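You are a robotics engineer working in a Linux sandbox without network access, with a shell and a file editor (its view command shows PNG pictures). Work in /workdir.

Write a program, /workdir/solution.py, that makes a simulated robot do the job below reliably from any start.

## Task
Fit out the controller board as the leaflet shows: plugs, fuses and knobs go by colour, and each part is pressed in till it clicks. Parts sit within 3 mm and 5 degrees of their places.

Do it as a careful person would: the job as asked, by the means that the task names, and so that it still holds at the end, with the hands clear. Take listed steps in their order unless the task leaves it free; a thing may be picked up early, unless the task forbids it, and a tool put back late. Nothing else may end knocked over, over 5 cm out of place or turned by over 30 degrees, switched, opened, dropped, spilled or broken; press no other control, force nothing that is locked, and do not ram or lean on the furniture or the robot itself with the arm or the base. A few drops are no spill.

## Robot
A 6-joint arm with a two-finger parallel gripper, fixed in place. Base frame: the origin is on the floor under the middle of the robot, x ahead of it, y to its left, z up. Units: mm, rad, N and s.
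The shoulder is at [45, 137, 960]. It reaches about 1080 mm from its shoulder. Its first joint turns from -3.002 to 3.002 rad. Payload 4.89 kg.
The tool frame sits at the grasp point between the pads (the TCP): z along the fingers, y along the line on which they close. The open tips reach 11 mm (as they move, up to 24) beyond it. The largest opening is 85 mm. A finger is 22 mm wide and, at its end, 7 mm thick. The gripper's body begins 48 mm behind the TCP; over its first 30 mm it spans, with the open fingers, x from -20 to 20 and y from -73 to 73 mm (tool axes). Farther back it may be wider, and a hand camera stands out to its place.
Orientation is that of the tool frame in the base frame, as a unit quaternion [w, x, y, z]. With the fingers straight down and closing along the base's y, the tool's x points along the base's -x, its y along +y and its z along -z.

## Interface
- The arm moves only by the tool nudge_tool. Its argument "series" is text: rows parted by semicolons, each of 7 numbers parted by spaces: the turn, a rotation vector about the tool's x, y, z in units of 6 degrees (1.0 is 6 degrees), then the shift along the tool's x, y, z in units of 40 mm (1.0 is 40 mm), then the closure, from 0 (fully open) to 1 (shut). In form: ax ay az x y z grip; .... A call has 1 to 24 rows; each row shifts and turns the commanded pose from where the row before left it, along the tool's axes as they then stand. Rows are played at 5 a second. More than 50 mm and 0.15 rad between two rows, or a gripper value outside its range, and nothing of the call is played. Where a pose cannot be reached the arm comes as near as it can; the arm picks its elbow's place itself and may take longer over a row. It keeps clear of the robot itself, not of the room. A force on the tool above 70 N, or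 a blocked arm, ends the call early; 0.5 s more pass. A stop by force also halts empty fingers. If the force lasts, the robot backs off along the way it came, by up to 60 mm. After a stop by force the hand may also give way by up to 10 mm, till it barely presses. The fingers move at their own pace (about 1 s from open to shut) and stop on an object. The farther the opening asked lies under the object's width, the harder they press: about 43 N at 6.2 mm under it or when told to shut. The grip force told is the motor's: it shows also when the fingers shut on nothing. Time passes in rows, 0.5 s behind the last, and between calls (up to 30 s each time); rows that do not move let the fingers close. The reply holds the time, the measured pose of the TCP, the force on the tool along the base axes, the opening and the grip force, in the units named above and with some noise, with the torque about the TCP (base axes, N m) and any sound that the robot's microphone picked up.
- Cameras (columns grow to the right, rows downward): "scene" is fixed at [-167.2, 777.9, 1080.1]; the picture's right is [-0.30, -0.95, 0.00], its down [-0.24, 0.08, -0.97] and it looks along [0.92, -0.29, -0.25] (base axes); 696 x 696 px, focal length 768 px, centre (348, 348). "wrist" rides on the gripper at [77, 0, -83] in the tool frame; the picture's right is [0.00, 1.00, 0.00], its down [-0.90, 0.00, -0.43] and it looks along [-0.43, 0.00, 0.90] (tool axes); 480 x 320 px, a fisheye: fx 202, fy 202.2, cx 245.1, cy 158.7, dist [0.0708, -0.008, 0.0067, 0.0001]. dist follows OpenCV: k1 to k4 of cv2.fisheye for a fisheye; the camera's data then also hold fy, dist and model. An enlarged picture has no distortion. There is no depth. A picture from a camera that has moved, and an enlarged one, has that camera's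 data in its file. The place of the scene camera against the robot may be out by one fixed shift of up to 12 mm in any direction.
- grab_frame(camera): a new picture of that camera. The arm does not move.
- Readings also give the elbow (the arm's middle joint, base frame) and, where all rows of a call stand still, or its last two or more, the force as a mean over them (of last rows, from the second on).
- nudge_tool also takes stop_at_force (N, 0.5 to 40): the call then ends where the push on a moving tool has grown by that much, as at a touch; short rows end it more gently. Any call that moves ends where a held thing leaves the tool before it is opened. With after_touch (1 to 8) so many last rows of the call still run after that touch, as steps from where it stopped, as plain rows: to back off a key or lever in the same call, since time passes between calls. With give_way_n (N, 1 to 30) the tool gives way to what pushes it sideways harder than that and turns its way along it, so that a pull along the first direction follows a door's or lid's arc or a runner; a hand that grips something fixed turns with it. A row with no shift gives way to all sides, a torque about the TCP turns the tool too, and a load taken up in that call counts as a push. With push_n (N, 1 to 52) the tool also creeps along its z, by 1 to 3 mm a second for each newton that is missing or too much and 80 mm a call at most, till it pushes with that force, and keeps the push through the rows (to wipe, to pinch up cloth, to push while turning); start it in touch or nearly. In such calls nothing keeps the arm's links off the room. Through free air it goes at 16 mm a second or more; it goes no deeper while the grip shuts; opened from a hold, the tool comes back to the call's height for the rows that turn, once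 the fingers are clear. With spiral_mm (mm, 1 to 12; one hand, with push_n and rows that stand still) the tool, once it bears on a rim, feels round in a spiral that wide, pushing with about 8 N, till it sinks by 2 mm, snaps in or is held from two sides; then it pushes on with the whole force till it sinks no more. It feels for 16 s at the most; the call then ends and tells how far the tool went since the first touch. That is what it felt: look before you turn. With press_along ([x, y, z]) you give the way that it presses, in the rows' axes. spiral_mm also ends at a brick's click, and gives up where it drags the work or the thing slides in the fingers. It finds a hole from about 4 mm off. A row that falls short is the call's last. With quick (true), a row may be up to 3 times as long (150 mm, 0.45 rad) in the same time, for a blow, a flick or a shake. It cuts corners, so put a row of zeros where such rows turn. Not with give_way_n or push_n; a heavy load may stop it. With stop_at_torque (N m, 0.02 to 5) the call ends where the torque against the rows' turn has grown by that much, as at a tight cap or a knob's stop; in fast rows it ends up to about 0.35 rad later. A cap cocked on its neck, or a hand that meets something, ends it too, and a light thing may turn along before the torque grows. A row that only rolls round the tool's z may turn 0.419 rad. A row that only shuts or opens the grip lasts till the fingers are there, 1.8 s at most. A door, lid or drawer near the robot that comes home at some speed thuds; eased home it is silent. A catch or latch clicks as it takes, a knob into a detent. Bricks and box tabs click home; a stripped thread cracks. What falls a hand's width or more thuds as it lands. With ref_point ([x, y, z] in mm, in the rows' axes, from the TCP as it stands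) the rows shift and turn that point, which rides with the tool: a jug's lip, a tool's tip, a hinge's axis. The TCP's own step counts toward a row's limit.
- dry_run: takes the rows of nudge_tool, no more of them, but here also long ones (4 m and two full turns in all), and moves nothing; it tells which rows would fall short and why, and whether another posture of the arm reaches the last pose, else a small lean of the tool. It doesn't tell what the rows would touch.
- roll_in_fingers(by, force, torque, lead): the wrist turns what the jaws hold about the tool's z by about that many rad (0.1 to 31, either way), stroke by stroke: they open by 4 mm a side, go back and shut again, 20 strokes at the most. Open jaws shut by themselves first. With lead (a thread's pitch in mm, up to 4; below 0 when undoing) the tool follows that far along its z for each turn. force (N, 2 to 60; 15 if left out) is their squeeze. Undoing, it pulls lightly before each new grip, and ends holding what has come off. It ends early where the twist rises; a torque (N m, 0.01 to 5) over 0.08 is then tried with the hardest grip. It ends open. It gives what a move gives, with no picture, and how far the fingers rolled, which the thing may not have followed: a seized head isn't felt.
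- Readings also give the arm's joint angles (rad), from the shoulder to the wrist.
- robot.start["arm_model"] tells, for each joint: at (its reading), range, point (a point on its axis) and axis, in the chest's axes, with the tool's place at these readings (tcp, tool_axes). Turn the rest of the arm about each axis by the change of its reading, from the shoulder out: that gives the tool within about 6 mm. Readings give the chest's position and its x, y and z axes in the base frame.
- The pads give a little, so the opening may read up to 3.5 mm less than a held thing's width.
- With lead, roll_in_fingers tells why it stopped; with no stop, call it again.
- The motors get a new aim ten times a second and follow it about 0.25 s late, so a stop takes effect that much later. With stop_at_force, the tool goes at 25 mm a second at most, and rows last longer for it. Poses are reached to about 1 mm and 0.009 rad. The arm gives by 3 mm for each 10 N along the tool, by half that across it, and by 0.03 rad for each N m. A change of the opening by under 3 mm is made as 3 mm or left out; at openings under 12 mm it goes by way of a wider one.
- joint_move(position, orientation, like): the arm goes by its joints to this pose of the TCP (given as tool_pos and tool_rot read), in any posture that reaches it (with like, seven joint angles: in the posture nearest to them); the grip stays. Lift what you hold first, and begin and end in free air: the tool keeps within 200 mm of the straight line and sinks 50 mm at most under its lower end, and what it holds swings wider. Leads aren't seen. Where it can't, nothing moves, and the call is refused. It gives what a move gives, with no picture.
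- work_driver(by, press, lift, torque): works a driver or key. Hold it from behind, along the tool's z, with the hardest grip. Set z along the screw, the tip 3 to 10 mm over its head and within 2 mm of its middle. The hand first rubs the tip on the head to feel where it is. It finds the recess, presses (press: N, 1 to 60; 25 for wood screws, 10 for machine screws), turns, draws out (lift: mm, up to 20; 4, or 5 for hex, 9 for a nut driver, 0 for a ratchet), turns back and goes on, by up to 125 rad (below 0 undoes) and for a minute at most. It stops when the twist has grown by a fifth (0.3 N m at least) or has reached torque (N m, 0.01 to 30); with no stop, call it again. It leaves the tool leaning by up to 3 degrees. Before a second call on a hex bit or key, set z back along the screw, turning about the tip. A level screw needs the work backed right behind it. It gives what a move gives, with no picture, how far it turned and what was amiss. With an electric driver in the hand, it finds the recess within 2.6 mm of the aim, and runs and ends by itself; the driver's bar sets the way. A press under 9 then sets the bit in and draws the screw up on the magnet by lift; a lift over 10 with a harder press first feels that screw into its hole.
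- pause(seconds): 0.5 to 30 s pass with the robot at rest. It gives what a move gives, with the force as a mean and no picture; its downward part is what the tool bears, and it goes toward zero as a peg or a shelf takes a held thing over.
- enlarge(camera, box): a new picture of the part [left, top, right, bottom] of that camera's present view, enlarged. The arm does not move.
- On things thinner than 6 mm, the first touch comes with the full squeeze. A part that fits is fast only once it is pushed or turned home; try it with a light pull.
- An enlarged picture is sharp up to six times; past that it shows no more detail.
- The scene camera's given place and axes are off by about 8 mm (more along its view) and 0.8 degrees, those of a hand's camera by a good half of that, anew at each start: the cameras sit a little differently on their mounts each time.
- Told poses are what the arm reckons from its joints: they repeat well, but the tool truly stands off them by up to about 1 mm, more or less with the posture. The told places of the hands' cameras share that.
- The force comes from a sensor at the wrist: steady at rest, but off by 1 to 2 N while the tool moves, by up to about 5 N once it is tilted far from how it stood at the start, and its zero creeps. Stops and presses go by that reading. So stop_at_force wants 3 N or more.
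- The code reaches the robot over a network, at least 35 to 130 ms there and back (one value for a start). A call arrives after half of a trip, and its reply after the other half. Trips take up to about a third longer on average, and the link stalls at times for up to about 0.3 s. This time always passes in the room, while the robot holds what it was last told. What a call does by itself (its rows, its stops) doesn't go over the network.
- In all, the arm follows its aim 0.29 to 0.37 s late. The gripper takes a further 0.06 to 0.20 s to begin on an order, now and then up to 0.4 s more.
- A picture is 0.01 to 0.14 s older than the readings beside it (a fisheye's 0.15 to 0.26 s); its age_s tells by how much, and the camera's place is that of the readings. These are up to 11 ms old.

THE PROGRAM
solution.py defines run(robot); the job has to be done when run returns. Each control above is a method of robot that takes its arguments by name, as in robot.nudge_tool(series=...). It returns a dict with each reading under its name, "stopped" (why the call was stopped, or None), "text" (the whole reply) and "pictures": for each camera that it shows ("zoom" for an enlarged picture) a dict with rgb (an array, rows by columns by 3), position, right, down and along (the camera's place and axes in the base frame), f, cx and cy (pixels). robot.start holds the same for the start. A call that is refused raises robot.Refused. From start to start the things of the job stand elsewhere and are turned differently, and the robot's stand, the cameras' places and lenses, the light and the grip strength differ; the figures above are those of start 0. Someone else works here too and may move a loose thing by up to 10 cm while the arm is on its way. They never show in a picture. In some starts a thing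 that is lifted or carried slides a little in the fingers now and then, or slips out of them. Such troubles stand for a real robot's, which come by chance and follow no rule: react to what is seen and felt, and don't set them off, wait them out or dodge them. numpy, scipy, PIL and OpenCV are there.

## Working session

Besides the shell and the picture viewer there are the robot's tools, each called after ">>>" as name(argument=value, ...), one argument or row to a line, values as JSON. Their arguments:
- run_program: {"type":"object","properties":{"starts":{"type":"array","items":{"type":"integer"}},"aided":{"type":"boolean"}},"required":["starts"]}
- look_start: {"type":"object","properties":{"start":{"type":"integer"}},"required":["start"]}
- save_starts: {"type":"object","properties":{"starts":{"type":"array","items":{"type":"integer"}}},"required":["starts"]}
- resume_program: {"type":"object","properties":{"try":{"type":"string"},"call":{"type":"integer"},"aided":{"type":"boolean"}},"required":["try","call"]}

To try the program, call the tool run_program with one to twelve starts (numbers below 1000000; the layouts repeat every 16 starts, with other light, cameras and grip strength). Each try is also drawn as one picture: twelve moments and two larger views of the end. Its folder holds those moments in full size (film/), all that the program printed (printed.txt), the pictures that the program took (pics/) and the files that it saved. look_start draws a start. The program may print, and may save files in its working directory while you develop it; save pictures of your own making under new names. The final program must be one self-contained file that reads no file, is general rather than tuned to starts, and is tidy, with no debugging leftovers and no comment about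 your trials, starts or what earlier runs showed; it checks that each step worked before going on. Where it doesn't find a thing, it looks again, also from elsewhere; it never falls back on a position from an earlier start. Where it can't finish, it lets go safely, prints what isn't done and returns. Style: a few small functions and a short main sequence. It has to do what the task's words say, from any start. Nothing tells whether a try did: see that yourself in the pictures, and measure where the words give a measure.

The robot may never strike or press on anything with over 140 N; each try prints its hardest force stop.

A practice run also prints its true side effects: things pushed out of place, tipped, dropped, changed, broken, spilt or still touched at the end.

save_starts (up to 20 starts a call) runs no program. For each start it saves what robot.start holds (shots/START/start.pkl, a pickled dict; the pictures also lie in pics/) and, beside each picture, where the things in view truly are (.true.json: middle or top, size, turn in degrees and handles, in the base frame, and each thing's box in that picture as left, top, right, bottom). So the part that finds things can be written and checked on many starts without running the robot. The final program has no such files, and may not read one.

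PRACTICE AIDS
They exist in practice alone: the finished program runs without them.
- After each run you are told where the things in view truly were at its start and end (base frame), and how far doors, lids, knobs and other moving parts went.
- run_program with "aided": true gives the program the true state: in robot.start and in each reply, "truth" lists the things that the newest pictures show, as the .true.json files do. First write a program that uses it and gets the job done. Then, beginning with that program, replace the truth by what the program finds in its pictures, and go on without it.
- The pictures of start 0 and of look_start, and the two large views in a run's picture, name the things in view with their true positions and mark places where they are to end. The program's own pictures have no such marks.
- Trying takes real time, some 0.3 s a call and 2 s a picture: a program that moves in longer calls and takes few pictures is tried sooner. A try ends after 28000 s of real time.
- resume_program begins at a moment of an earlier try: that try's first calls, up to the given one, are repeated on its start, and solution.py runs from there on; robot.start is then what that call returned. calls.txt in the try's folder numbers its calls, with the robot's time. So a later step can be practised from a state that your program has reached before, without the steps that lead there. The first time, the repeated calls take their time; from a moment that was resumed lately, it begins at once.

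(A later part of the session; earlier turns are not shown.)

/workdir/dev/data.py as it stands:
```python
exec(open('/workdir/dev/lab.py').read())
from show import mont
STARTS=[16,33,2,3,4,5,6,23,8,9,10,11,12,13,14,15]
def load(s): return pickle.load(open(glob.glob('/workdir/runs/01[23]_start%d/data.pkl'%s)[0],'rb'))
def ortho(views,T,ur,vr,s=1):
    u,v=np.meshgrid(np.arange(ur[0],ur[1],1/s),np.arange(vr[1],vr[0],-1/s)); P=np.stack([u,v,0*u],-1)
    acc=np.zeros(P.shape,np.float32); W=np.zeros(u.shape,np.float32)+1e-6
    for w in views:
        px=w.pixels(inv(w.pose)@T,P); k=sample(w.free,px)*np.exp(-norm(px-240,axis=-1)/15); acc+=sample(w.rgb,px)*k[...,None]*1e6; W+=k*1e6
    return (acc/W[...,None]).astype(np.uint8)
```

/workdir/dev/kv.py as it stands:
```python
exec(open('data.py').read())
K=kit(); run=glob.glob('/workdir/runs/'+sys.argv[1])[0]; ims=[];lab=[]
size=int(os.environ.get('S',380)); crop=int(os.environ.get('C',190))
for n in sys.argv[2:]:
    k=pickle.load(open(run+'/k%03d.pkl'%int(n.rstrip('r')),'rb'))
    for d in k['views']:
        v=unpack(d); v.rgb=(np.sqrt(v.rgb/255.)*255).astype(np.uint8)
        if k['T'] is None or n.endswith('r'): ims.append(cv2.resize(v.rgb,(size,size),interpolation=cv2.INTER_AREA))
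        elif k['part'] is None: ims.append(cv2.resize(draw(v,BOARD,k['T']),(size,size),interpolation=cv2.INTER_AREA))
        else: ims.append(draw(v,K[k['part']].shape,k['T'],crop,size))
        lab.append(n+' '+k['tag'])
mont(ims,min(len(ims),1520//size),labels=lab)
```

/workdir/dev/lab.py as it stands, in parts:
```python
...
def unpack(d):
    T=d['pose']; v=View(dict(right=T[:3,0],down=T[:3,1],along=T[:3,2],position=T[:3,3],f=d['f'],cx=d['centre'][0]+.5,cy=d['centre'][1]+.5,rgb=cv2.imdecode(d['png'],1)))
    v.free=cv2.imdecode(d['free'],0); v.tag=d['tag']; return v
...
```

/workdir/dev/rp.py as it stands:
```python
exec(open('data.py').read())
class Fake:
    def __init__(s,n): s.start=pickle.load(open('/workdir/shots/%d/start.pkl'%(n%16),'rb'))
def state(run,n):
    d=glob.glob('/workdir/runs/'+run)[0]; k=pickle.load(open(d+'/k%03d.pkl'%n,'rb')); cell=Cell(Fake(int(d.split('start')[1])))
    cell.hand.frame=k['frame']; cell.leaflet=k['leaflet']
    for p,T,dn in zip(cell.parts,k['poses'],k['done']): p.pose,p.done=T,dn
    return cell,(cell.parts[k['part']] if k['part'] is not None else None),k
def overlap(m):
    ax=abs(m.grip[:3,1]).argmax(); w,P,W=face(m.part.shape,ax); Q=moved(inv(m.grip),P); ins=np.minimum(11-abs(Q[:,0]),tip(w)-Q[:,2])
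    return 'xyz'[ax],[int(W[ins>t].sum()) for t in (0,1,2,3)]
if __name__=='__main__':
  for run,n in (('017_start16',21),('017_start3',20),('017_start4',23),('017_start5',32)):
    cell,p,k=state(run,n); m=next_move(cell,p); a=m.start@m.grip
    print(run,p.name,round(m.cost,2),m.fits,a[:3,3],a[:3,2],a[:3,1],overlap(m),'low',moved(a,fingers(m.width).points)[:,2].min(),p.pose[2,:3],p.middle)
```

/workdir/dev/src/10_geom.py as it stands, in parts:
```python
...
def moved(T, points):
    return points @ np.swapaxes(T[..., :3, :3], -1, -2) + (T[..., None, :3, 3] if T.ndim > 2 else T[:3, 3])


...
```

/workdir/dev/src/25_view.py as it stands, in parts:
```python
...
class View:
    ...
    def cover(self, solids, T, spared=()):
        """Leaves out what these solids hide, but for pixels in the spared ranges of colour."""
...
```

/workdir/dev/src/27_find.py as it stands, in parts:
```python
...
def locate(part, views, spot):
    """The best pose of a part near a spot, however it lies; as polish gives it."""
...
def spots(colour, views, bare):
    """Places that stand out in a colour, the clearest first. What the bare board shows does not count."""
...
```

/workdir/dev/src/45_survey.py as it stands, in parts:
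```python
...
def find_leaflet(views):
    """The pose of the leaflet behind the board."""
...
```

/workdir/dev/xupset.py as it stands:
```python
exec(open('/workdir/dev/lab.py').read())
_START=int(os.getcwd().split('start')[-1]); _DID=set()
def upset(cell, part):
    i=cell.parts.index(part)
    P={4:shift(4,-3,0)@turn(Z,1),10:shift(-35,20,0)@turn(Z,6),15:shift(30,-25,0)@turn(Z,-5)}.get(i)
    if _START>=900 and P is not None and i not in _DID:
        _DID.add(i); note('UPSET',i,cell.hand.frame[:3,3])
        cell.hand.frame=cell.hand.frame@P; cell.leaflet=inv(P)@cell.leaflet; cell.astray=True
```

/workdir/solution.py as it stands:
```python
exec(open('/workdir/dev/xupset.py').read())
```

>>> run_program(
  starts=[222,223,224,225,226,227,900,901],
)

```text
start 222: the program ran to its end; ended at 1239 s after 545 calls; force stops 0; side effects: none; picture: runs/023_start222/film.png
truly, at the start (base frame, mm): green terminal plug middle [455.0, 817.0, 763.0], turned -140.0 degrees; orange terminal plug middle [457.0, 762.0, 768.0], turned -45.0 degrees; blue terminal plug middle [488.0, 731.0, 768.0], turned -45.0 degrees; grey terminal plug middle [519.0, 700.0, 768.0], turned -45.0 degrees; white relay middle [294.0, 707.0, 764.0], turned 147.0 degrees; white relay middle [418.0, 757.0, 766.0], turned -26.0 degrees; white relay middle [529.0, 436.0, 758.0], turned 42.0 degrees; red fuse middle [374.0, 638.0, 759.0], turned 9.0 degrees; blue fuse middle [422.0, 544.0, 753.0], turned -45.0 degrees; yellow fuse middle [370.0, 688.0, 759.0], turned 62.0 degrees; plug-in transformer middle [877.0, 368.0, 765.0], turned 104.0 degrees; purple driver card middle [806.0, 336.0, 763.0], turned 39.0 degrees; purple driver card middle [749.0, 275.0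, 763.0], turned -159.0 degrees; red knob middle [703.0, 290.0, 764.0], turned 53.0 degrees; white knob middle [636.0, 387.0, 764.0], turned -48.0 degrees; blue knob middle [618.0, 346.0, 758.0], turned -101.0 degrees
truly, at the end (base frame, mm): green terminal plug middle [563.0, 647.0, 784.0], turned 135.0 degrees; orange terminal plug middle [595.0, 615.0, 784.0], turned -45.0 degrees; blue terminal plug middle [631.0, 580.0, 784.0], turned 135.0 degrees; grey terminal plug middle [669.0, 541.0, 784.0], turned -45.0 degrees; white relay middle [551.0, 590.0, 787.0], turned 135.0 degrees; white relay middle [576.0, 565.0, 787.0], turned 136.0 degrees; white relay middle [525.0, 616.0, 787.0], turned 135.0 degrees; red fuse middle [486.0, 582.0, 783.0], turned 136.0 degrees; blue fuse middle [509.0, 559.0, 783.0], turned 135.0 degrees; yellow fuse middle [531.0, 537.0, 783.0], turned 135.0 degrees; plug-in transformer middle [604.0, 537.0, 787.0], turned 135.0 degrees; purple driver card middle [655.0, 513.0, 792.0], turned 136.0 degrees; purple driver card middle [629.0, 487.0, 792.0], turned 135.0 degrees; red knob middle [556.0, 508.0, 786.0], turned 51.0 degrees; white knob middle [582.0, 483.0, 786.0], turned -58.0 degrees; blue knob middle [607.0, 457.0, 786.0], turned -165.0 degrees
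All parts are fitted.
1239.2 137.269138791 [0, 0, 0, 0, 0, 0, 0, 0, 0, 0, 0, 0, 0, 0, 0, 0] 1

start 223: the program ran to its end; ended at 1385 s after 595 calls; force stops 0; side effects: none; picture: runs/023_start223/film.png
truly, at the start (base frame, mm): green terminal plug middle [534.0, 747.0, 761.0], turned 100.0 degrees; orange terminal plug middle [569.0, 701.0, 763.0], turned 9.0 degrees; blue terminal plug middle [622.0, 718.0, 757.0], turned -129.0 degrees; grey terminal plug middle [590.0, 629.0, 768.0], turned -45.0 degrees; white relay middle [338.0, 631.0, 758.0], turned 5.0 degrees; white relay middle [401.0, 705.0, 761.0], turned -3.0 degrees; white relay middle [487.0, 616.0, 767.0], turned -12.0 degrees; red fuse middle [432.0, 585.0, 759.0], turned -65.0 degrees; blue fuse middle [468.0, 540.0, 759.0], turned 107.0 degrees; yellow fuse middle [397.0, 652.0, 759.0], turned -57.0 degrees; plug-in transformer middle [907.0, 298.0, 770.0], turned -86.0 degrees; purple driver card middle [859.0, 213.0, 757.0], turned 3.0 degrees; purple driver card middle [592.0, 384.0, 761.0], turned -74.0 degrees; red knob middle [779.0, 239.0, 764.0], turned 150.0 degrees; white knob middle [725.0, 296.0, 764.0], turned 104.0 degrees; blue knob middle [767.0, 286.0, 764.0], turned -45.0 degrees
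truly, at the end (base frame, mm): green terminal plug middle [633.0, 577.0, 784.0], turned 135.0 degrees; orange terminal plug middle [666.0, 544.0, 784.0], turned 135.0 degrees; blue terminal plug middle [701.0, 509.0, 784.0], turned 135.0 degrees; grey terminal plug middle [739.0, 471.0, 784.0], turned -45.0 degrees; white relay middle [596.0, 545.0, 787.0], turned 135.0 degrees; white relay middle [621.0, 519.0, 787.0], turned 135.0 degrees; white relay middle [647.0, 494.0, 787.0], turned 135.0 degrees; red fuse middle [556.0, 511.0, 783.0], turned 134.0 degrees; blue fuse middle [579.0, 488.0, 783.0], turned 135.0 degrees; yellow fuse middle [602.0, 465.0, 783.0], turned 134.0 degrees; plug-in transformer middle [674.0, 466.0, 787.0], turned -45.0 degrees; purple driver card middle [725.0, 442.0, 792.0], turned 135.0 degrees; purple driver card middle [700.0, 417.0, 792.0], turned 135.0 degrees; red knob middle [627.0, 437.0, 786.0], turned 111.0 degrees; white knob middle [652.0, 412.0, 786.0], turned 72.0 degrees; blue knob middle [678.0, 386.0, 786.0], turned -64.0 degrees
green plug: the part has moved
white relay: the part does not go in
All parts are fitted.
1384.7 135.607183354 [1, 0, 0, 0, 0, 0, 1, 0, 0, 0, 0, 0, 0, 0, 0, 0] 2

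start 224: the program ran to its end; ended at 1625 s after 730 calls; force stops 0; side effects: none; picture: runs/023_start224/film.png
truly, at the start (base frame, mm): green terminal plug middle [547.0, 813.0, 758.0], turned 94.0 degrees; orange terminal plug middle [562.0, 752.0, 763.0], turned -30.0 degrees; blue terminal plug middle [641.0, 721.0, 758.0], turned -62.0 degrees; grey terminal plug middle [625.0, 665.0, 768.0], turned -45.0 degrees; white relay middle [457.0, 608.0, 764.0], turned 94.0 degrees; white relay middle [505.0, 645.0, 764.0], turned 175.0 degrees; white relay middle [692.0, 678.0, 758.0], turned -96.0 degrees; red fuse middle [479.0, 566.0, 753.0], turned -141.0 degrees; blue fuse middle [505.0, 559.0, 759.0], turned 27.0 degrees; yellow fuse middle [360.0, 672.0, 753.0], turned 120.0 degrees; plug-in transformer middle [642.0, 392.0, 765.0], turned 66.0 degrees; purple driver card middle [817.0, 404.0, 763.0], turned 48.0 degrees; purple driver card middle [886.0, 277.0, 763.0], turned 94.0 degrees; red knob middle [846.0, 247.0, 764.0], turned -31.0 degrees; white knob middle [757.0, 355.0, 764.0], turned -45.0 degrees; blue knob middle [794.0, 242.0, 758.0], turned 23.0 degrees
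truly, at the end (base frame, mm): green terminal plug middle [669.0, 612.0, 784.0], turned 134.0 degrees; orange terminal plug middle [702.0, 579.0, 784.0], turned 135.0 degrees; blue terminal plug middle [737.0, 544.0, 784.0], turned 135.0 degrees; grey terminal plug middle [775.0, 506.0, 786.0], turned -46.0 degrees; white relay middle [657.0, 555.0, 787.0], turned 135.0 degrees; white relay middle [682.0, 529.0, 787.0], turned 135.0 degrees; white relay middle [631.0, 580.0, 787.0], turned 135.0 degrees; red fuse middle [592.0, 546.0, 783.0], turned 135.0 degrees; blue fuse middle [615.0, 523.0, 783.0], turned 134.0 degrees; yellow fuse middle [637.0, 501.0, 783.0], turned 135.0 degrees; plug-in transformer middle [710.0, 502.0, 787.0], turned 135.0 degrees; purple driver card middle [761.0, 478.0, 792.0], turned 135.0 degrees; purple driver card middle [735.0, 452.0, 792.0], turned 134.0 degrees; red knob middle [663.0, 473.0, 786.0], turned -28.0 degrees; white knob middle [688.0, 447.0, 786.0], turned -79.0 degrees; blue knob middle [713.0, 422.0, 786.0], turned -21.0 degrees
grey plug: the part has moved
All parts are fitted.
1624.5 175.822659052 [0, 0, 0, 1, 0, 0, 0, 0, 0, 0, 0, 0, 0, 0, 0, 0] 4

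start 225: the program ran to its end; ended at 1365 s after 609 calls; force stops 0; side effects: none; picture: runs/023_start225/film.png
truly, at the start (base frame, mm): green terminal plug middle [533.0, 797.0, 763.0], turned 47.0 degrees; orange terminal plug middle [527.0, 762.0, 768.0], turned -45.0 degrees; blue terminal plug middle [558.0, 731.0, 768.0], turned -45.0 degrees; grey terminal plug middle [617.0, 748.0, 757.0], turned -51.0 degrees; white relay middle [457.0, 718.0, 767.0], turned -54.0 degrees; white relay middle [353.0, 680.0, 758.0], turned 126.0 degrees; white relay middle [398.0, 731.0, 764.0], turned -68.0 degrees; red fuse middle [435.0, 601.0, 753.0], turned -165.0 degrees; blue fuse middle [485.0, 607.0, 759.0], turned 42.0 degrees; yellow fuse middle [408.0, 657.0, 759.0], turned -153.0 degrees; plug-in transformer middle [939.0, 375.0, 767.0], turned 11.0 degrees; purple driver card middle [746.0, 438.0, 763.0], turned 97.0 degrees; purple driver card middle [756.0, 275.0, 759.0], turned 93.0 degrees; red knob middle [838.0, 311.0, 764.0], turned -69.0 degrees; white knob middle [706.0, 376.0, 764.0], turned -169.0 degrees; blue knob middle [781.0, 352.0, 764.0], turned -55.0 degrees
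truly, at the end (base frame, mm): green terminal plug middle [633.0, 647.0, 784.0], turned 135.0 degrees; orange terminal plug middle [666.0, 615.0, 784.0], turned -45.0 degrees; blue terminal plug middle [701.0, 580.0, 784.0], turned -45.0 degrees; grey terminal plug middle [739.0, 541.0, 784.0], turned 135.0 degrees; white relay middle [596.0, 616.0, 787.0], turned 136.0 degrees; white relay middle [647.0, 565.0, 787.0], turned 134.0 degrees; white relay middle [621.0, 590.0, 787.0], turned 136.0 degrees; red fuse middle [556.0, 582.0, 783.0], turned 135.0 degrees; blue fuse middle [579.0, 559.0, 783.0], turned 135.0 degrees; yellow fuse middle [601.0, 537.0, 784.0], turned 133.0 degrees; plug-in transformer middle [674.0, 537.0, 787.0], turned -45.0 degrees; purple driver card middle [700.0, 488.0, 792.0], turned 135.0 degrees; purple driver card middle [725.0, 513.0, 792.0], turned 135.0 degrees; red knob middle [627.0, 508.0, 786.0], turned -65.0 degrees; white knob middle [652.0, 483.0, 786.0], turned -173.0 degrees; blue knob middle [678.0, 457.0, 786.0], turned -99.0 degrees
All parts are fitted.
1364.6 133.748516741 [0, 0, 0, 0, 0, 0, 0, 0, 0, 0, 0, 0, 0, 0, 0, 0] 1

start 226: the program ran to its end; ended at 1545 s after 697 calls; force stops 0; side effects: none; picture: runs/023_start226/film.png
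truly, at the start (base frame, mm): green terminal plug middle [477.0, 768.0, 757.0], turned -78.0 degrees; orange terminal plug middle [494.0, 643.0, 762.0], turned 83.0 degrees; blue terminal plug middle [536.0, 672.0, 757.0], turned -71.0 degrees; grey terminal plug middle [519.0, 559.0, 768.0], turned -45.0 degrees; white relay middle [469.0, 568.0, 764.0], turned -122.0 degrees; white relay middle [333.0, 489.0, 758.0], turned 66.0 degrees; white relay middle [366.0, 675.0, 758.0], turned 0.0 degrees; red fuse middle [380.0, 522.0, 767.0], turned -45.0 degrees; blue fuse middle [412.0, 530.0, 759.0], turned 20.0 degrees; yellow fuse middle [313.0, 570.0, 759.0], turned 123.0 degrees; plug-in transformer middle [711.0, 309.0, 772.0], turned -49.0 degrees; purple driver card middle [680.0, 173.0, 763.0], turned 30.0 degrees; purple driver card middle [607.0, 230.0, 760.0], turned -138.0 degrees; red knob middle [751.0, 212.0, 764.0], turned -72.0 degrees; white knob middle [658.0, 255.0, 764.0], turned -45.0 degrees; blue knob middle [632.0, 188.0, 760.0], turned -34.0 degrees
truly, at the end (base frame, mm): green terminal plug middle [562.0, 506.0, 784.0], turned 135.0 degrees; orange terminal plug middle [595.0, 473.0, 784.0], turned 135.0 degrees; blue terminal plug middle [630.0, 438.0, 784.0], turned 135.0 degrees; grey terminal plug middle [668.0, 400.0, 784.0], turned -45.0 degrees; white relay middle [576.0, 423.0, 787.0], turned 135.0 degrees; white relay middle [550.0, 449.0, 787.0], turned 135.0 degrees; white relay middle [525.0, 474.0, 787.0], turned 135.0 degrees; red fuse middle [485.0, 440.0, 783.0], turned 135.0 degrees; blue fuse middle [508.0, 417.0, 783.0], turned 135.0 degrees; yellow fuse middle [531.0, 395.0, 783.0], turned 135.0 degrees;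 plug-in transformer middle [603.0, 396.0, 787.0], turned -45.0 degrees; purple driver card middle [654.0, 372.0, 792.0], turned 135.0 degrees; purple driver card middle [629.0, 346.0, 792.0], turned 135.0 degrees; red knob middle [556.0, 367.0, 786.0], turned -61.0 degrees; white knob middle [581.0, 341.0, 786.0], turned -49.0 degrees; blue knob middle [607.0, 316.0, 786.0], turned -154.0 degrees
red fuse: stopped in row 24: the held thing left the tool; the commanded pose is now the measured one
red fuse: stopped in row 10: the held thing left the tool; the commanded pose is now the measured one
blue fuse: stopped in row 10: the held thing left the tool; the commanded pose is now the measured one
All parts are fitted.
1545.3 154.141176831 [0, 0, 0, 0, 0, 0, 0, 0, 0, 0, 2, 2, 0, 0, 0, 0] 4

start 227: the program ran to its end; ended at 1276 s after 596 calls; force stops 0; side effects: none; picture: runs/023_start227/film.png
truly, at the start (base frame, mm): green terminal plug middle [567.0, 652.0, 768.0], turned -45.0 degrees; orange terminal plug middle [598.0, 621.0, 768.0], turned -45.0 degrees; blue terminal plug middle [643.0, 625.0, 763.0], turned -128.0 degrees; grey terminal plug middle [660.0, 559.0, 768.0], turned -45.0 degrees; white relay middle [550.0, 443.0, 764.0], turned 172.0 degrees; white relay middle [529.0, 666.0, 764.0], turned -126.0 degrees; white relay middle [499.0, 501.0, 764.0], turned 37.0 degrees; red fuse middle [572.0, 536.0, 762.0], turned -27.0 degrees; blue fuse middle [557.0, 506.0, 759.0], turned -79.0 degrees; yellow fuse middle [508.0, 584.0, 759.0], turned -119.0 degrees; plug-in transformer middle [842.0, 272.0, 770.0], turned -32.0 degrees; purple driver card middle [906.0, 214.0, 764.0], turned -166.0 degrees; purple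 driver card middle [764.0, 243.0, 763.0], turned 89.0 degrees; red knob middle [869.0, 146.0, 764.0], turned 79.0 degrees; white knob middle [782.0, 192.0, 758.0], turned -90.0 degrees; blue knob middle [834.0, 182.0, 764.0], turned 9.0 degrees
truly, at the end (base frame, mm): green terminal plug middle [704.0, 506.0, 784.0], turned -45.0 degrees; orange terminal plug middle [737.0, 473.0, 784.0], turned -45.0 degrees; blue terminal plug middle [772.0, 438.0, 784.0], turned 135.0 degrees; grey terminal plug middle [810.0, 400.0, 784.0], turned -45.0 degrees; white relay middle [667.0, 474.0, 787.0], turned 135.0 degrees; white relay middle [718.0, 423.0, 787.0], turned 135.0 degrees; white relay middle [692.0, 449.0, 787.0], turned 135.0 degrees; red fuse middle [627.0, 440.0, 783.0], turned 135.0 degrees; blue fuse middle [650.0, 418.0, 783.0], turned 135.0 degrees; yellow fuse middle [672.0, 395.0, 783.0], turned 136.0 degrees; plug-in transformer middle [745.0, 396.0, 787.0], turned -45.0 degrees; purple driver card middle [796.0, 372.0, 792.0], turned 136.0 degrees; purple driver card middle [771.0, 346.0, 792.0], turned 135.0 degrees; red knob middle [698.0, 367.0, 786.0], turned 49.0 degrees; white knob middle [723.0, 341.0, 786.0], turned -162.0 degrees; blue knob middle [749.0, 316.0, 786.0], turned -15.0 degrees
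white relay: stopped in row 14: the held thing left the tool; the commanded pose is now the measured one
All parts are fitted.
1275.8 174.217557121 [0, 0, 0, 0, 0, 1, 0, 0, 0, 0, 0, 0, 0, 0, 0, 0] 5

start 900: the program ran to its end; ended at 1757 s after 853 calls; force stops 22, the hardest at 119 N; side effects: none; picture: runs/023_start900/film.png
truly, at the start (base frame, mm): green terminal plug middle [489.0, 742.0, 757.0], turned 1.0 degrees; orange terminal plug middle [450.0, 678.0, 763.0], turned -126.0 degrees; blue terminal plug middle [453.0, 625.0, 768.0], turned -45.0 degrees; grey terminal plug middle [528.0, 676.0, 757.0], turned -150.0 degrees; white relay middle [333.0, 628.0, 767.0], turned -21.0 degrees; white relay middle [281.0, 584.0, 764.0], turned 130.0 degrees; white relay middle [398.0, 649.0, 764.0], turned -160.0 degrees; red fuse middle [365.0, 561.0, 759.0], turned 147.0 degrees; blue fuse middle [384.0, 518.0, 767.0], turned -45.0 degrees; yellow fuse middle [306.0, 596.0, 767.0], turned -45.0 degrees; plug-in transformer middle [651.0, 342.0, 770.0], turned -19.0 degrees; purple driver card middle [802.0, 277.0, 763.0], turned 136.0 degrees; purple driver card middle [447.0, 369.0, 757.0], turned 174.0 degrees; red knob middle [650.0, 202.0, 764.0], turned 39.0 degrees; white knob middle [609.0, 275.0, 764.0], turned 38.0 degrees; blue knob middle [660.0, 273.0, 764.0], turned 100.0 degrees
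truly, at the end (base frame, mm): green terminal plug middle [266.0, 728.0, 784.0], turned 139.0 degrees; orange terminal plug middle [300.0, 697.0, 784.0], turned 138.0 degrees; blue terminal plug middle [310.0, 672.0, 779.0], turned -167.0 degrees; grey terminal plug middle [377.0, 628.0, 786.0], turned 138.0 degrees; white relay middle [283.0, 647.0, 791.0], turned 139.0 degrees; white relay middle [230.0, 694.0, 787.0], turned 138.0 degrees; white relay middle [230.0, 656.0, 783.0], turned -127.0 degrees; red fuse middle [193.0, 657.0, 783.0], turned 141.0 degrees; blue fuse middle [217.0, 636.0, 783.0], turned 139.0 degrees; yellow fuse middle [241.0, 615.0, 783.0], turned 139.0 degrees; plug-in transformer middle [313.0, 620.0, 787.0], turned -42.0 degrees; purple driver card middle [361.0, 598.0, 797.0], turned 137.0 degrees; purple driver card middle [293.0, 590.0, 790.0], turned 68.0 degrees; red knob middle [268.0, 588.0, 786.0], turned -9.0 degrees; blue knob middle [431.0, 466.0, 764.0], turned 105.0 degrees; controller board middle [289.0, 634.0, 772.0], turned -41.0 degrees
ow the measured one
blue knob: stopped in row 5: the force on the tool passed its limit at 82 N (the readings are from after the stop); the commanded pose is now the measured one
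blue knob: stopped in row 5: the force on the tool passed its limit at 87 N (the readings are from after the stop); the commanded pose is now the measured one
blue knob: stopped in row 5: the force on the tool passed its limit at 88 N (the readings are from after the stop); the commanded pose is now the measured one
blue knob: stopped in row 5: the force on the tool passed its limit at 86 N (the readings are from after the stop); the commanded pose is now the measured one
blue knob: stopped in row 5: the force on the tool passed its limit at 87 N (the readings are from after the stop); the commanded pose is now the measured one
blue knob: stopped in row 5: the force on the tool passed its limit at 89 N (the readings are from after the stop); the commanded pose is now the measured one
blue knob: stopped in row 5: the force on the tool passed its limit at 82 N (the readings are from after the stop); the commanded pose is now the measured one
blue knob: stopped in row 5: the force on the tool passed its limit at 85 N (the readings are from after the stop); the commanded pose is now the measured one
blue knob: stopped in row 5: the force on the tool passed its limit at 87 N (the readings are from after the stop); the commanded pose is now the measured one
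blue knob: stopped in row 5: the force on the tool passed its limit at 86 N (the readings are from after the stop); the commanded pose is now the measured one
blue knob: stopped in row 5: the force on the tool passed its limit at 82 N (the readings are from after the stop); the commanded pose is now the measured one
blue knob: stopped in row 5: the force on the tool passed its limit at 89 N (the readings are from after the stop); the commanded pose is now the measured one
blue knob: stopped in row 5: the force on the tool passed its limit at 82 N (the readings are from after the stop); the commanded pose is now the measured one
blue knob: stopped in row 5: the force on the tool passed its limit at 88 N (the readings are from after the stop); the commanded pose is now the measured one
blue knob: stopped in row 5: the force on the tool passed its limit at 82 N (the readings are from after the stop); the commanded pose is now the measured one
Not fitted: blue knob
1757.1 167.865423395 [0, 0, 0, 0, 0, 0, 0, 0, 0, 0, 1, 0, 0, 0, 0, 24] 1

start 901: the program ran to its end; ended at 1197 s after 565 calls; force stops 0; side effects: none; picture: runs/023_start901/film.png
truly, at the start (base frame, mm): green terminal plug middle [489.0, 793.0, 757.0], turned 162.0 degrees; orange terminal plug middle [607.0, 767.0, 757.0], turned -67.0 degrees; blue terminal plug middle [559.0, 660.0, 768.0], turned -45.0 degrees; grey terminal plug middle [608.0, 677.0, 761.0], turned 147.0 degrees; white relay middle [488.0, 649.0, 767.0], turned 18.0 degrees; white relay middle [569.0, 400.0, 761.0], turned 87.0 degrees; white relay middle [478.0, 691.0, 766.0], turned 152.0 degrees; red fuse middle [441.0, 615.0, 759.0], turned 102.0 degrees; blue fuse middle [467.0, 568.0,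 759.0], turned 56.0 degrees; yellow fuse middle [350.0, 640.0, 757.0], turned -153.0 degrees; plug-in transformer middle [801.0, 181.0, 767.0], turned -45.0 degrees; purple driver card middle [885.0, 245.0, 761.0], turned 4.0 degrees; purple driver card middle [816.0, 431.0, 765.0], turned -128.0 degrees; red knob middle [838.0, 269.0, 764.0], turned 163.0 degrees; white knob middle [776.0, 292.0, 764.0], turned 66.0 degrees; blue knob middle [750.0, 221.0, 760.0], turned -30.0 degrees
truly, at the end (base frame, mm): green terminal plug middle [633.0, 576.0, 784.0], turned 135.0 degrees; orange terminal plug middle [666.0, 544.0, 784.0], turned 135.0 degrees; blue terminal plug middle [701.0, 508.0, 784.0], turned -45.0 degrees; grey terminal plug middle [739.0, 470.0, 784.0], turned 135.0 degrees; white relay middle [646.0, 494.0, 787.0], turned 135.0 degrees; white relay middle [596.0, 545.0, 787.0], turned 135.0 degrees; white relay middle [621.0, 519.0, 787.0], turned 135.0 degrees; red fuse middle [442.0, 616.0, 759.0], turned 101.0 degrees; blue fuse middle [467.0, 568.0, 759.0], turned 56.0 degrees; yellow fuse middle [350.0, 640.0, 757.0], turned -151.0 degrees; plug-in transformer middle [674.0, 466.0, 787.0], turned -45.0 degrees; purple driver card middle [700.0, 416.0, 792.0], turned 135.0 degrees; purple driver card middle [725.0, 442.0, 792.0], turned 135.0 degrees; red knob middle [838.0, 270.0, 764.0], turned 163.0 degrees; white knob middle [776.0, 292.0, 764.0], turned 66.0 degrees; blue knob middle [750.0, 221.0, 760.0], turned -30.0 degrees
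green plug: the part has moved
red fuse: the board does not look as it should
red fuse: the board does not look as it should
red fuse: the board was not found
red fuse: there is no way there
red fuse: there is no way there
red fuse: there is no way there
red fuse: there is no way there
red fuse: there is no way there
red fuse: there is no way there
red fuse: there is no way there
red fuse: there is no way there
red fuse: there is no way there
red fuse: there is no way there
red fuse: there is no way there
red fuse: there is no way there
red fuse: there is no way there
red fuse: there is no way there
red fuse: there is no way there
red fuse: there is no way there
red fuse: there is no way there
red fuse: there is no way there
red fuse: there is no way there
red fuse: there is no way there
red fuse: there is no way there
Not fitted: red fuse, blue fuse, yellow fuse, red knob, white knob, blue knob
1197.4 174.270946507 [1, 0, 0, 0, 0, 0, 0, 0, 0, 0, 24, 0, 0, 0, 0, 0] 2
```

```bash
cd /workdir; cp dev/solution_v6.py solution.py; cd runs; n=$(grep -n "grey plug" 023_start224/log.txt | grep -v "still\|found" | head -1 | cut -d: -f1); m=$(grep -n "inspect copper" 023_start224/log.txt | head -1 | cut -d: -f1); sed -n "${n},${m}p" 023_start224/log.txt | grep -v "still\|      \. " | cut -c1-150; echo; sed -n "$((m-26)),${m}p" 023_start224/log.txt | cut -c1-170
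```

```text
 399.5 inspect grey plug [ 115. -206.   15.] 398 0.35 [-10.23   4.17  -0.07   0.01  -0.    -0.38]
 399.5       keep 18 inspect
 399.5 move grey plug (0.14, False, 31, array([208., -57.,  14.]), [17, 0], 0.0)
 409.5 before 0.13 [-0.    1.17  0.31]
 409.5       keep 19 before
 409.5    raised at take < advance < fit < run < <module>
 409.5 TROUBLE grey plug the part has moved
 424.3       keep 20 inspect0
 424.3 inspect grey plug [ 126. -206.   15.] 323 0.2 [  6.56 -13.46  -1.76  -0.36   0.     0.01]
 424.3       keep 21 inspect
 435.6       keep 22 survey
 435.6 found grey plug [ 199. -205.   15.] 567
 450.7       keep 23 inspect0
 450.7 inspect grey plug [ 199. -205.   15.] 322 0.16 [ 11.74 -24.8    1.16  -2.18  -0.24   0.55]
 450.7       keep 24 inspect
 458.1       keep 25 survey
 526.9       keep 26 survey
 526.9 found grey plug [-148.   62.   18.] 1057
 549.7       keep 27 inspect0
 549.7 inspect grey plug [-148.   62.   18.] 1069 0.8 [ 0.01  0.01 -0.7   0.01 -0.    0.  ]
 549.7       keep 28 inspect
 549.7 move grey plug (0.07, True, 14, array([70., 55., 24.]), [5, 5], 0.1)
 559.8 before 0.84 [-0.03  0.01  0.2 ]
 559.8       keep 29 before
 565.5 gripped 14.0 [-0.28 -0.21  0.28  0.   -0.   -0.  ]
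 570.0 in hand [0.77] [ 0.1   0.65  0.27  0.03 -0.01 -0.02]
 570.0       keep 30 hand
 570.0 board 0.89 [-0.13  0.37 -0.  ]
 570.0       keep 31 board
 573.7 touch [0.77 0.35 6.78]
 576.7 pressed [0.13 0.28 0.08] 1
 593.4 inspect copper transformer [  57. -118.   17.] 1003 0.71 [-0.48 -0.23 -0.37 -0.02  0.02  0.01]

 549.7       keep 28 inspect
 549.7 move grey plug (0.07, True, 14, array([70., 55., 24.]), [5, 5], 0.1)
 555.0       . 1  [-183.36   71.87   92.11] F [-2.12  0.28  0.8 ] w 21.3  
 559.8       . 20  [-150.61   61.94   72.11] F [-0.57  0.99  0.3 ] w 21.3  
 559.8 before 0.84 [-0.03  0.01  0.2 ]
 559.8       keep 29 before
 561.8       . 6 {'stop_at_force': 6} [-150.47   62.78   55.51] F [-0.92  0.35  1.3 ] w 21.3  
 564.0       . 7 {'stop_at_force': 5} [-149.98   61.87   43.51] F [-0.92  0.35  0.7 ] w 21.3  
 565.5       . 1  [-149.91   61.94   43.71] F [-0.57  0.57  0.8 ] w 14.0  
 565.5 gripped 14.0 [-0.28 -0.21  0.28  0.   -0.   -0.  ]
 566.8       . 3  [-150.05   61.8    59.91] F [-0.5   0.78 -0.2 ] w 14.0  
 570.0       . 12  [68.39 54.46 81.11] F [-0.71  0.42  0.5 ] w 14.0  
 570.0 in hand [0.77] [ 0.1   0.65  0.27  0.03 -0.01 -0.02]
 570.0       keep 30 hand
 570.0 board 0.89 [-0.13  0.37 -0.  ]
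 570.0       keep 31 board
 573.7       . 21 {'stop_at_force': 4} [68.8  54.91 66.31] F [-0.42  0.57  1.3 ] w 14.0 stopped in row 15: the force on the tool changed by as much as was ask 
 573.7 touch [0.77 0.35 6.78]
 576.7       . 16 {'stop_at_force': 28} [68.17 54.84 59.61] F [ 0.  -1.7 -7.7] w 14.0 stopped in row 12: the force on the tool changed by as much as was ask {'heard': 'sn
 576.7 pressed [0.13 0.28 0.08] 1
 578.7       . 1  [68.17 55.26 60.71] F [-0.64  0.35  0.2 ] w 18.9  
 580.2       . 4  [68.73 55.12 94.91] F [-0.64  0.35 -0.3 ] w 18.9  
 582.1       . 1  [68.73 55.12 94.81] F [-0.57  0.42 -0.2 ] w 84.8  
 585.9       . 15  [ 110.54 -166.44   58.61] F [-0.85 -0.43  3.4 ] w 84.8  
 589.4       . 13  [ 112.18 -110.72   78.21] F [0.21 0.64 0.5 ] w 84.8  
 593.4       . 16  [  44.25 -130.52   98.81] F [-1.41  0.42  0.6 ] w 84.8  
 593.4 inspect copper transformer [  57. -118.   17.] 1003 0.71 [-0.48 -0.23 -0.37 -0.02  0.02  0.01]
```

```bash
cd /workdir/runs; echo 225; grep -A22 "move yellow fuse" 023_start225/log.txt | tail -24 | grep -v keep | cut -c1-150 | tail -12;  grep -A28 "move yellow fuse" 023_start225/log.txt | tail -8 | cut -c1-150; for s in 900 901; do echo $s; grep "UPSET\|calibrate\|TROUBLE" 023_start$s/log.txt | head -42 | cut -c1-140; done
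```

```text
225
1180.7 gripped 19.6 [-0.35  0.29  0.06  0.01  0.01 -0.01]
1182.0       . 3  [-265.66  -90.7    45.34] F [-0.85  1.13 -1.3 ] w 19.6  
1187.5       . 24  [-24.15 -67.61  75.74] F [-0.99 -0.99  0.6 ] w 19.6  
1187.5 in hand [0.67] [ 0.84 -0.05 -0.1   0.01 -0.09 -0.04]
1187.5 board 0.75 [-0.1  -0.23  0.02]
1190.5       . 21 {'stop_at_force': 4} [-22.69 -66.79  61.74] F [-0.21 -0.64  0.9 ] w 19.6 stopped in row 12: the force on the tool changed by as much
1190.5 touch [ 0.56 -0.36  8.15]
1193.6       . 16 {'stop_at_force': 24} [-22.76 -66.72  58.34] F [-0.28 -0.42  2.7 ] w 19.2 stopped in row 13: the force on the tool changed by as muc
1193.6 pressed [ 0.49 -0.29  4.75] 0
1195.5       . 6  [-22.9  -66.16  74.34] F [-0.21 -0.78 -0.6 ] w 19.2  
1195.5 in hand [0.7, 0.77] [ 0.04 -0.2   0.54 -0.02 -0.09 -0.04]
1195.5 board 0.72 [-0.07  0.28  0.18]
1195.5       keep 74 hand
1195.5 board 0.72 [-0.07  0.28  0.18]
1195.5       keep 75 board
1200.0       . 21 {'stop_at_force': 4} [-23.78 -66.23  59.84] F [-0.14 -0.42  1.4 ] w 19.2 stopped in row 15: the force on the tool changed by as much
1200.0 touch [-0.56  0.14  6.62]
1203.1       . 16 {'stop_at_force': 27} [-23.57 -66.02  53.34] F [ 0.21  1.63 -6.2 ] w 19.2 stopped in row 13: the force on the tool changed by as muc
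1203.1 pressed [-0.35  0.35  0.12] 1
1204.7       . 1  [-23.64 -65.95  53.84] F [-0.5  -1.06  0.2 ] w 24.1  
900
  31.2 calibrate [ 0.96 -2.98 -2.65] [ 1.18 14.42  8.72] 0.8604155 [544.55 445.55 750.93]
  31.2 calibrate [-0.03 -0.    0.  ] [-0.    0.12  0.05] 0.8607295 [544.55 445.54 750.93]
  31.2 calibrate [-0. -0. -0.] [-0.01  0.01 -0.  ] 0.86118543 [544.55 445.54 750.93]
 373.7 UPSET 4 [544.61 445.19 750.93]
 406.1 calibrate [ 0.02 -0.31  0.25] [ 0.32 -0.01  0.48] 0.8467233 [544.84 445.45 750.49]
 406.1 calibrate [ 0.  0. -0.] [0.01 0.   0.01] 0.8467865 [544.84 445.45 750.48]
 406.1 calibrate [ 0. -0.  0.] [ 0. -0. -0.] 0.8467393 [544.84 445.45 750.48]
 895.7 UPSET 10 [545.11 445.7  750.48]
 926.4 calibrate [-17.3   -3.84   1.44] [-28.   105.35 -91.43] 0.22132267 [532.04 478.97 741.07]
 926.4 calibrate [-4.    3.82 -3.37] [13.28 17.01 30.32] 0.23268446 [528.04 474.51 739.4 ]
 926.4 calibrate [ 0.01 -1.42  0.56] [-3.58 -0.92  3.38] 0.23869118 [527.49 474.95 739.25]
 959.8 calibrate [-7.48 -9.77  7.95] [ -8.33  17.6  -53.92] 0.26996955 [530.07 448.8  758.08]
 959.8 calibrate [19.12 -8.5  -3.89] [-23.46 -43.96   0.77] 0.28433523 [527.68 441.93 757.19]
 959.8 calibrate [0.4  0.97 0.34] [ 3.93 -1.79 -2.38] 0.28963575 [528.16 442.19 757.09]
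 990.4 calibrate [ 0.53 -6.08  1.79] [-40.65 -25.52  58.31] 0.35532573 [538.45 439.76 749.23]
 990.4 calibrate [-8.83  6.57  0.83] [ 7.03  4.74 25.86] 0.36789304 [544.28 445.37 745.77]
 990.4 calibrate [0.89 2.21 0.1 ] [ 7.69 -4.03  1.19] 0.37742078 [544.16 445.79 745.93]
 990.4 TROUBLE red fuse the board does not look as it should
1020.5 calibrate [  4.25 -10.17  -1.6 ] [ 11.57 -33.62   6.71] 0.3612763 [553.59 434.54 743.47]
1020.5 calibrate [-2.3   8.39  0.29] [12.99  4.55 -0.38] 0.39316183 [552.83 440.83 746.49]
1020.5 calibrate [3.9  4.95 0.74] [14.01 -8.55  6.29] 0.45397598 [550.   441.4  747.16]
1053.7 calibrate [3.08 1.83 3.33] [ -1.62  10.59 -55.25] 0.3650632 [541.65 441.74 748.49]
1053.7 calibrate [ 7.02 12.77 -5.56] [ 36.81 -39.72  59.25] 0.72215253 [544.65 445.33 750.68]
1053.7 calibrate [ 1.22  0.06 -0.71] [-0.81 -6.21  5.27] 0.80045056 [544.86 445.56 750.76]
1343.0 UPSET 15 [545.1  445.51 750.76]
1375.1 calibrate [ -6.95  13.59 -10.87] [ 55.76 -47.52  62.36] 0.23216176 [549.71 402.14 762.12]
1375.1 calibrate [14.61  6.09 -0.58] [ 31.03 -77.45  -2.38] 0.23589012 [550.29 401.63 762.71]
1375.1 calibrate [0.03 0.53 1.29] [ 3.84 -1.78  1.47] 0.23855177 [549.79 401.27 762.42]
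1408.8 calibrate [-1.55  2.98  8.66] [-47.38  26.04  39.22] 0.20847024 [554.13 420.09 749.49]
1408.8 calibrate [  2.7  -17.57  -3.83] [-75.94  -8.4   -2.88] 0.2272741 [555.35 420.21 743.88]
1408.8 calibrate [-0.46 -4.07  0.14] [-14.09  -0.5    8.93] 0.24749862 [555.74 420.17 743.12]
1438.4 calibrate [-26.07   6.85   6.56] [11.75 72.35 32.9 ] 0.23361887 [571.72 437.76 733.02]
1438.4 calibrate [-28.66  -1.86   6.43] [ 7.   61.64 98.98] 0.23717344 [585.13 436.73 724.87]
1438.4 calibrate [-1.61 -0.95  1.13] [-2.17  5.12  4.44] 0.257626 [585.38 437.06 724.33]
1438.4 TROUBLE blue knob the board does not look as it should
1468.5 calibrate [-29.49  11.77  23.34] [ -4.31  19.38 117.34] 0.18907079 [602.03 462.94 699.09]
1468.5 calibrate [-4.84 14.1   4.47] [24.94 -1.74 12.45] 0.21941648 [605.72 475.24 695.31]
1468.5 calibrate [ 0.63  1.2  -0.5 ] [ 3.34 -0.76  0.12] 0.22733696 [605.26 476.02 695.55]
1502.5 calibrate [15.88  5.36  0.53] [ 6.27 32.71 49.47] 0.19812505 [603.89 424.71 757.05]
1502.5 calibrate [6.44 7.22 1.48] [ 14.97  44.2  -27.97] 0.21329473 [601.86 436.12 765.32]
1502.5 calibrate [ 0.89 -0.21  0.24] [-0.93  1.16 -3.61] 0.22763142 [601.41 436.48 765.99]
1531.0 calibrate [ -3.45 -17.55   5.9 ] [ 8.58  8.67 36.62] 0.14809127 [605.61 426.13 751.7 ]
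901
  29.6 calibrate [-2.5  -0.89 -0.92] [17.64  3.79 -7.93] 0.81394535 [650.35 480.89 749.91]
  29.6 calibrate [-0.01  0.05  0.  ] [ 0.22  0.05 -0.01] 0.81451523 [650.34 480.89 749.91]
  29.6 calibrate [-0.01 -0.01  0.  ] [-0.04  0.05  0.02] 0.8132583 [650.34 480.89 749.91]
 148.9 TROUBLE green plug the part has moved
 486.5 UPSET 4 [650.32 480.89 749.91]
 513.4 calibrate [-0.09 -0.02 -0.37] [-1.91  1.77 -0.84] 0.84403604 [650.51 480.61 750.19]
 513.4 calibrate [-0.01 -0.01 -0.  ] [-0.01  0.03  0.  ] 0.84433275 [650.51 480.61 750.19]
 513.4 calibrate [0. 0. 0.] [-0.   -0.01  0.  ] 0.8440718 [650.51 480.61 750.19]
 945.1 UPSET 10 [650.68 480.64 750.19]
 971.7 calibrate [-2.02 33.48  9.94] [112.71  -7.64  69.82] 0.22649732 [628.82 507.44 739.21]
 971.7 calibrate [ 5.68  5.28 -0.05] [ 4.36 -7.11 64.29] 0.27359384 [627.22 497.07 742.4 ]
 971.7 calibrate [ 1.53 -0.7   0.71] [-2.94 -5.4   1.53] 0.2784726 [627.42 496.84 742.3 ]
1006.4 calibrate [-16.21  -0.22  19.65] [ 33.72  44.02 -59.69] 0.2556085 [656.51 479.64 718.04]
1006.4 calibrate [2.71 9.23 2.44] [ 39.39 -15.83  -9.23] 0.26596987 [655.29 481.92 720.22]
1006.4 calibrate [ 0.79 -1.62  0.34] [-5.63 -0.99 -8.64] 0.28248152 [655.02 481.78 720.68]
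1033.5 calibrate [ 20.72   6.79 -12.45] [-15.04 -40.9  -17.03] 0.25670695 [637.26 472.83 727.02]
1033.5 calibrate [ 7.44 -5.79 -6.72] [-38.81 -15.61 -38.19] 0.26011032 [631.87 469.77 729.47]
1033.5 calibrate [-1.27  2.33  0.79] [ 6.25  4.25 -3.72] 0.2666947 [630.47 470.96 729.77]
1033.5 TROUBLE red fuse the board does not look as it should
1060.3 calibrate [-18.54  -8.85  -8.14] [-68.55  57.35 -20.32] 0.2748458 [626.16 484.06 736.36]
1060.3 calibrate [-8.    9.12  2.15] [11.82  6.85 11.48] 0.29970944 [619.76 490.65 736.17]
1060.3 calibrate [-0.46  0.08  0.21] [1.81 1.11 3.4 ] 0.2997757 [619.97 490.76 736.27]
1095.6 calibrate [-18.25 -19.62  21.66] [-65.37  34.74   0.59] 0.24094747 [666.28 503.74 714.3 ]
1095.6 calibrate [ 4.93  4.66 -3.97] [ -0.61  21.92 -43.25] 0.25544187 [658.15 504.26 725.36]
1095.6 calibrate [-0.03  1.04  0.31] [ 4.53 -0.56  1.91] 0.26616812 [658.32 504.34 725.69]
1123.2 calibrate [11.83 -2.93  1.71] [ 61.45 -32.57 -49.88] 0.22715071 [667.06 498.68 730.89]
1123.2 calibrate [-5.7   4.22  5.41] [11.21 -2.4  47.52] 0.2027859 [661.67 500.89 727.76]
1123.2 calibrate [-1.04  1.83 -0.02] [ 2.35  5.78 -2.11] 0.20889543 [659.86 500.62 728.07]
1123.2 TROUBLE red fuse the board does not look as it should
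1150.6 calibrate [24.03 -3.   12.98] [ 96.58 -55.24 -79.97] 0.2106054 [675.88 496.59 721.96]
1150.6 calibrate [ 16.69 -21.67   0.9 ] [  44.36 -100.29  -36.76] 0.21422912 [708.63 507.53 722.84]
1150.6 calibrate [ 0.54 -1.41  0.72] [-1.31 -1.81  0.65] 0.23215565 [709.49 507.46 722.43]
1170.5 TROUBLE red fuse the board was not found
1170.5    raised at travel < look < calibrate < orient < advance
1170.5 TROUBLE red fuse there is no way there
1170.5    raised at travel < look < calibrate < orient < advance
1170.5 TROUBLE red fuse there is no way there
1170.5    raised at travel < look < calibrate < orient < advance
1170.5 TROUBLE red fuse there is no way there
1170.5    raised at travel < look < calibrate < orient < advance
1170.5 TROUBLE red fuse there is no way there
1170.5    raised at travel < look < calibrate < orient < advance
```

```bash
cd /workdir/runs; cat > /tmp/press.py <<'E'
import glob,re,sys,numpy as np
rows=[]
for d in sorted(sum((glob.glob('/workdir/runs/'+p) for p in sys.argv[1:]),[])):
    L=open(d+'/log.txt').read().split('\n'); name=''
    for i,l in enumerate(L):
        if ' move ' in l: name=' '.join(l.split()[2:4]); lean=re.findall(r'\[(\d+), (\d+)\]',l)
        if ' pressed ' in l and l.strip().endswith('1'):
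            t=L[i-1]; F=[float(x) for x in re.search(r'F \[(.*?)\]',t).group(1).split()]
            h=float(re.search(r'\[(.*?)\]',l).group(1).split()[2]); th=[x for x in L[i-4:i] if 'touch' in x or 'felt' in x]
            row=re.search(r'stopped in row (\d+)',t)
            rows.append((d[-12:],name,int(lean[0][1]),int(t.split()[2]),row and int(row.group(1)),F[2],h,re.search(r"force': (\d+)",t).group(1)))
st=[r for r in rows if r[4]]; ns=[r for r in rows if not r[4]]
print(len(rows),'clicks; stopped',len(st),'; Fz percentiles stopped',np.percentile([r[5] for r in st],[0,2,5,10,25,50,75,90,100]).round(1),'not stopped',np.percentile([r[5] for r in ns],[0,10,50,90,100]).round(1))
for r in sorted(st,key=lambda r:r[5])[:22]: print(r)
E
python3 /tmp/press.py '020_*' '022_*' '023_start22*'; grep "found\|leaflet" 023_start224/log.txt | head -19 | cut -c1-120; grep -rn "push_n\|after_touch" /workdir/dev/*.py | grep -v solution | head -5 | cut -c1-220
```

```text
224 clicks; stopped 162 ; Fz percentiles stopped [-11.5  -6.2  -1.4  -0.4   1.5   2.9   3.7   4.7   8.3] not stopped [19.  22.1 25.5 28.3 34.4]
('020_start211', 'purple card', 15, 15, 12, -11.5, 0.04, '24')
('020_start213', 'purple card', 0, 16, 12, -9.7, 0.18, '24')
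('023_start224', 'grey plug', 5, 16, 12, -7.7, 0.08, '28')
('023_start225', 'yellow fuse', 35, 16, 13, -6.2, 0.12, '27')
('020_start208', 'blue fuse', 40, 14, 11, -6.1, -0.14, '24')
('022_start215', 'red fuse', 45, 16, 15, -1.5, 0.74, '24')
('022_start215', 'blue fuse', 45, 15, 14, -1.5, -0.75, '24')
('023_start226', 'purple card', 65, 16, 15, -1.5, -1.58, '28')
('023_start227', 'red fuse', 55, 16, 14, -1.4, 0.06, '24')
('023_start226', 'blue fuse', 60, 15, 14, -1.3, -1.77, '24')
('023_start227', 'purple card', 65, 16, 15, -1.1, -0.93, '28')
('023_start226', 'white relay', 65, 16, 15, -1.0, -1.54, '28')
('023_start226', 'white knob', 5, 12, 10, -1.0, -1.67, '26')
('022_start215', 'purple card', 65, 16, 16, -0.9, -1.55, '28')
('023_start226', 'purple card', 65, 15, 13, -0.8, -1.13, '28')
('023_start227', 'white relay', 65, 16, 15, -0.5, -0.8, '28')
('023_start227', 'purple card', 65, 16, 15, -0.4, -0.89, '28')
('022_start215', 'purple card', 65, 17, 17, -0.3, -1.58, '28')
('020_start213', 'blue fuse', 45, 15, 13, -0.2, -0.59, '24')
('020_start212', 'purple card', 65, 14, 13, -0.1, -1.18, '24')
('020_start212', 'white relay', 40, 17, 14, 0.1, 0.08, '24')
('022_start215', 'yellow fuse', 50, 16, 15, 0.1, -0.79, '24')
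  98.5 leaflet [(0.57, 97), (0.63, 100), (0.61, 105), (0.61, 110), (0.67, 116), (0.68, 117), (0.82, 125), (0.79, 134), (
  98.5 found purple card [172.  14.  14.] 1955
  98.5 found purple card [310. -27.  13.] 1856
  98.5 found white relay [-219.  -37.   14.] 1090
  98.5 found white relay [-226.  -97.   14.] 1028
  98.5 found white relay [-110.  118.    8.] 914
  98.5 found blue plug [-176.  113.    8.] 904
  98.5 found red knob [304. -77.  14.] 728
  98.5 found green plug [-308.  111.    8.] 686
  98.5 found blue knob [ 270. -117.    9.] 686
  98.5 found white knob [164. -64.  14.] 653
  98.5 found copper transformer [  57. -118.   17.] 580
  98.5 found red fuse [-182. -111.    2.] 567
  98.5 found grey plug [ 115. -206.   15.] 564
  98.5 found blue fuse [-159.  -98.    8.] 554
  98.5 found yellow fuse [-341. -120.    3.] 535
  98.5 found orange plug [-254.   79.   13.] 224
 435.6 found grey plug [ 199. -205.   15.] 567
 526.9 found grey plug [-148.   62.   18.] 1057
```

```bash
cd /workdir/dev; export OMP_NUM_THREADS=1 OPENBLAS_NUM_THREADS=1; S=380 C=200 python3 kv.py 023_start224 18 19 28; cat > /tmp/d.py <<'E'
exec(open('/workdir/dev/rp.py').read().split('if __name')[0])
cell,p,k=state('023_start224',1); views=[unpack(d) for d in k['views']]
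lf=find_leaflet(views)
for v in views: v.cover(LEAFLET.solids,lf)
sp=spots('grey',views,views); print(len(sp)); print(sp[:30].T)
p=cell.parts[3]
for s in sp[:30]:
    if norm(s[:2]-(-148,62))<25: r=locate(p,views,s); print(s,r[0],r[2],moved(r[1],p.shape.middle))
E
python3 /tmp/d.py
```

```text
71
[[-224. -220.  174.  164.  312. -112.  -94. -384. -182.   26.  122. -406.  388. -304. -282.  190.  288.  346.    4. -418.  388. -382. -436. -148.
  -120.  224.  388.  388. -112.  344.]
 [ -96.  -34.   14.  -64.  -26.  116. -200. -200. -200. -200. -200. -200. -140. -200. -200. -200. -200.  216. -200.  106.  -78.  258.  104.   62.
   258. -200. -200.   52.  202.  182.]
 [  14.   14.   14.   14.   14.   14.   26.   26.   26.   26.   26.   26.   14.   26.   26.   26.   26.   26.   26.   14.   14.   14.   14.   26.
    14.   26.   14.   14.   26.   14.]]
[-148.   62.   26.] 1055.29443359375 0.921894 [-148.04   61.81   18.04]
```

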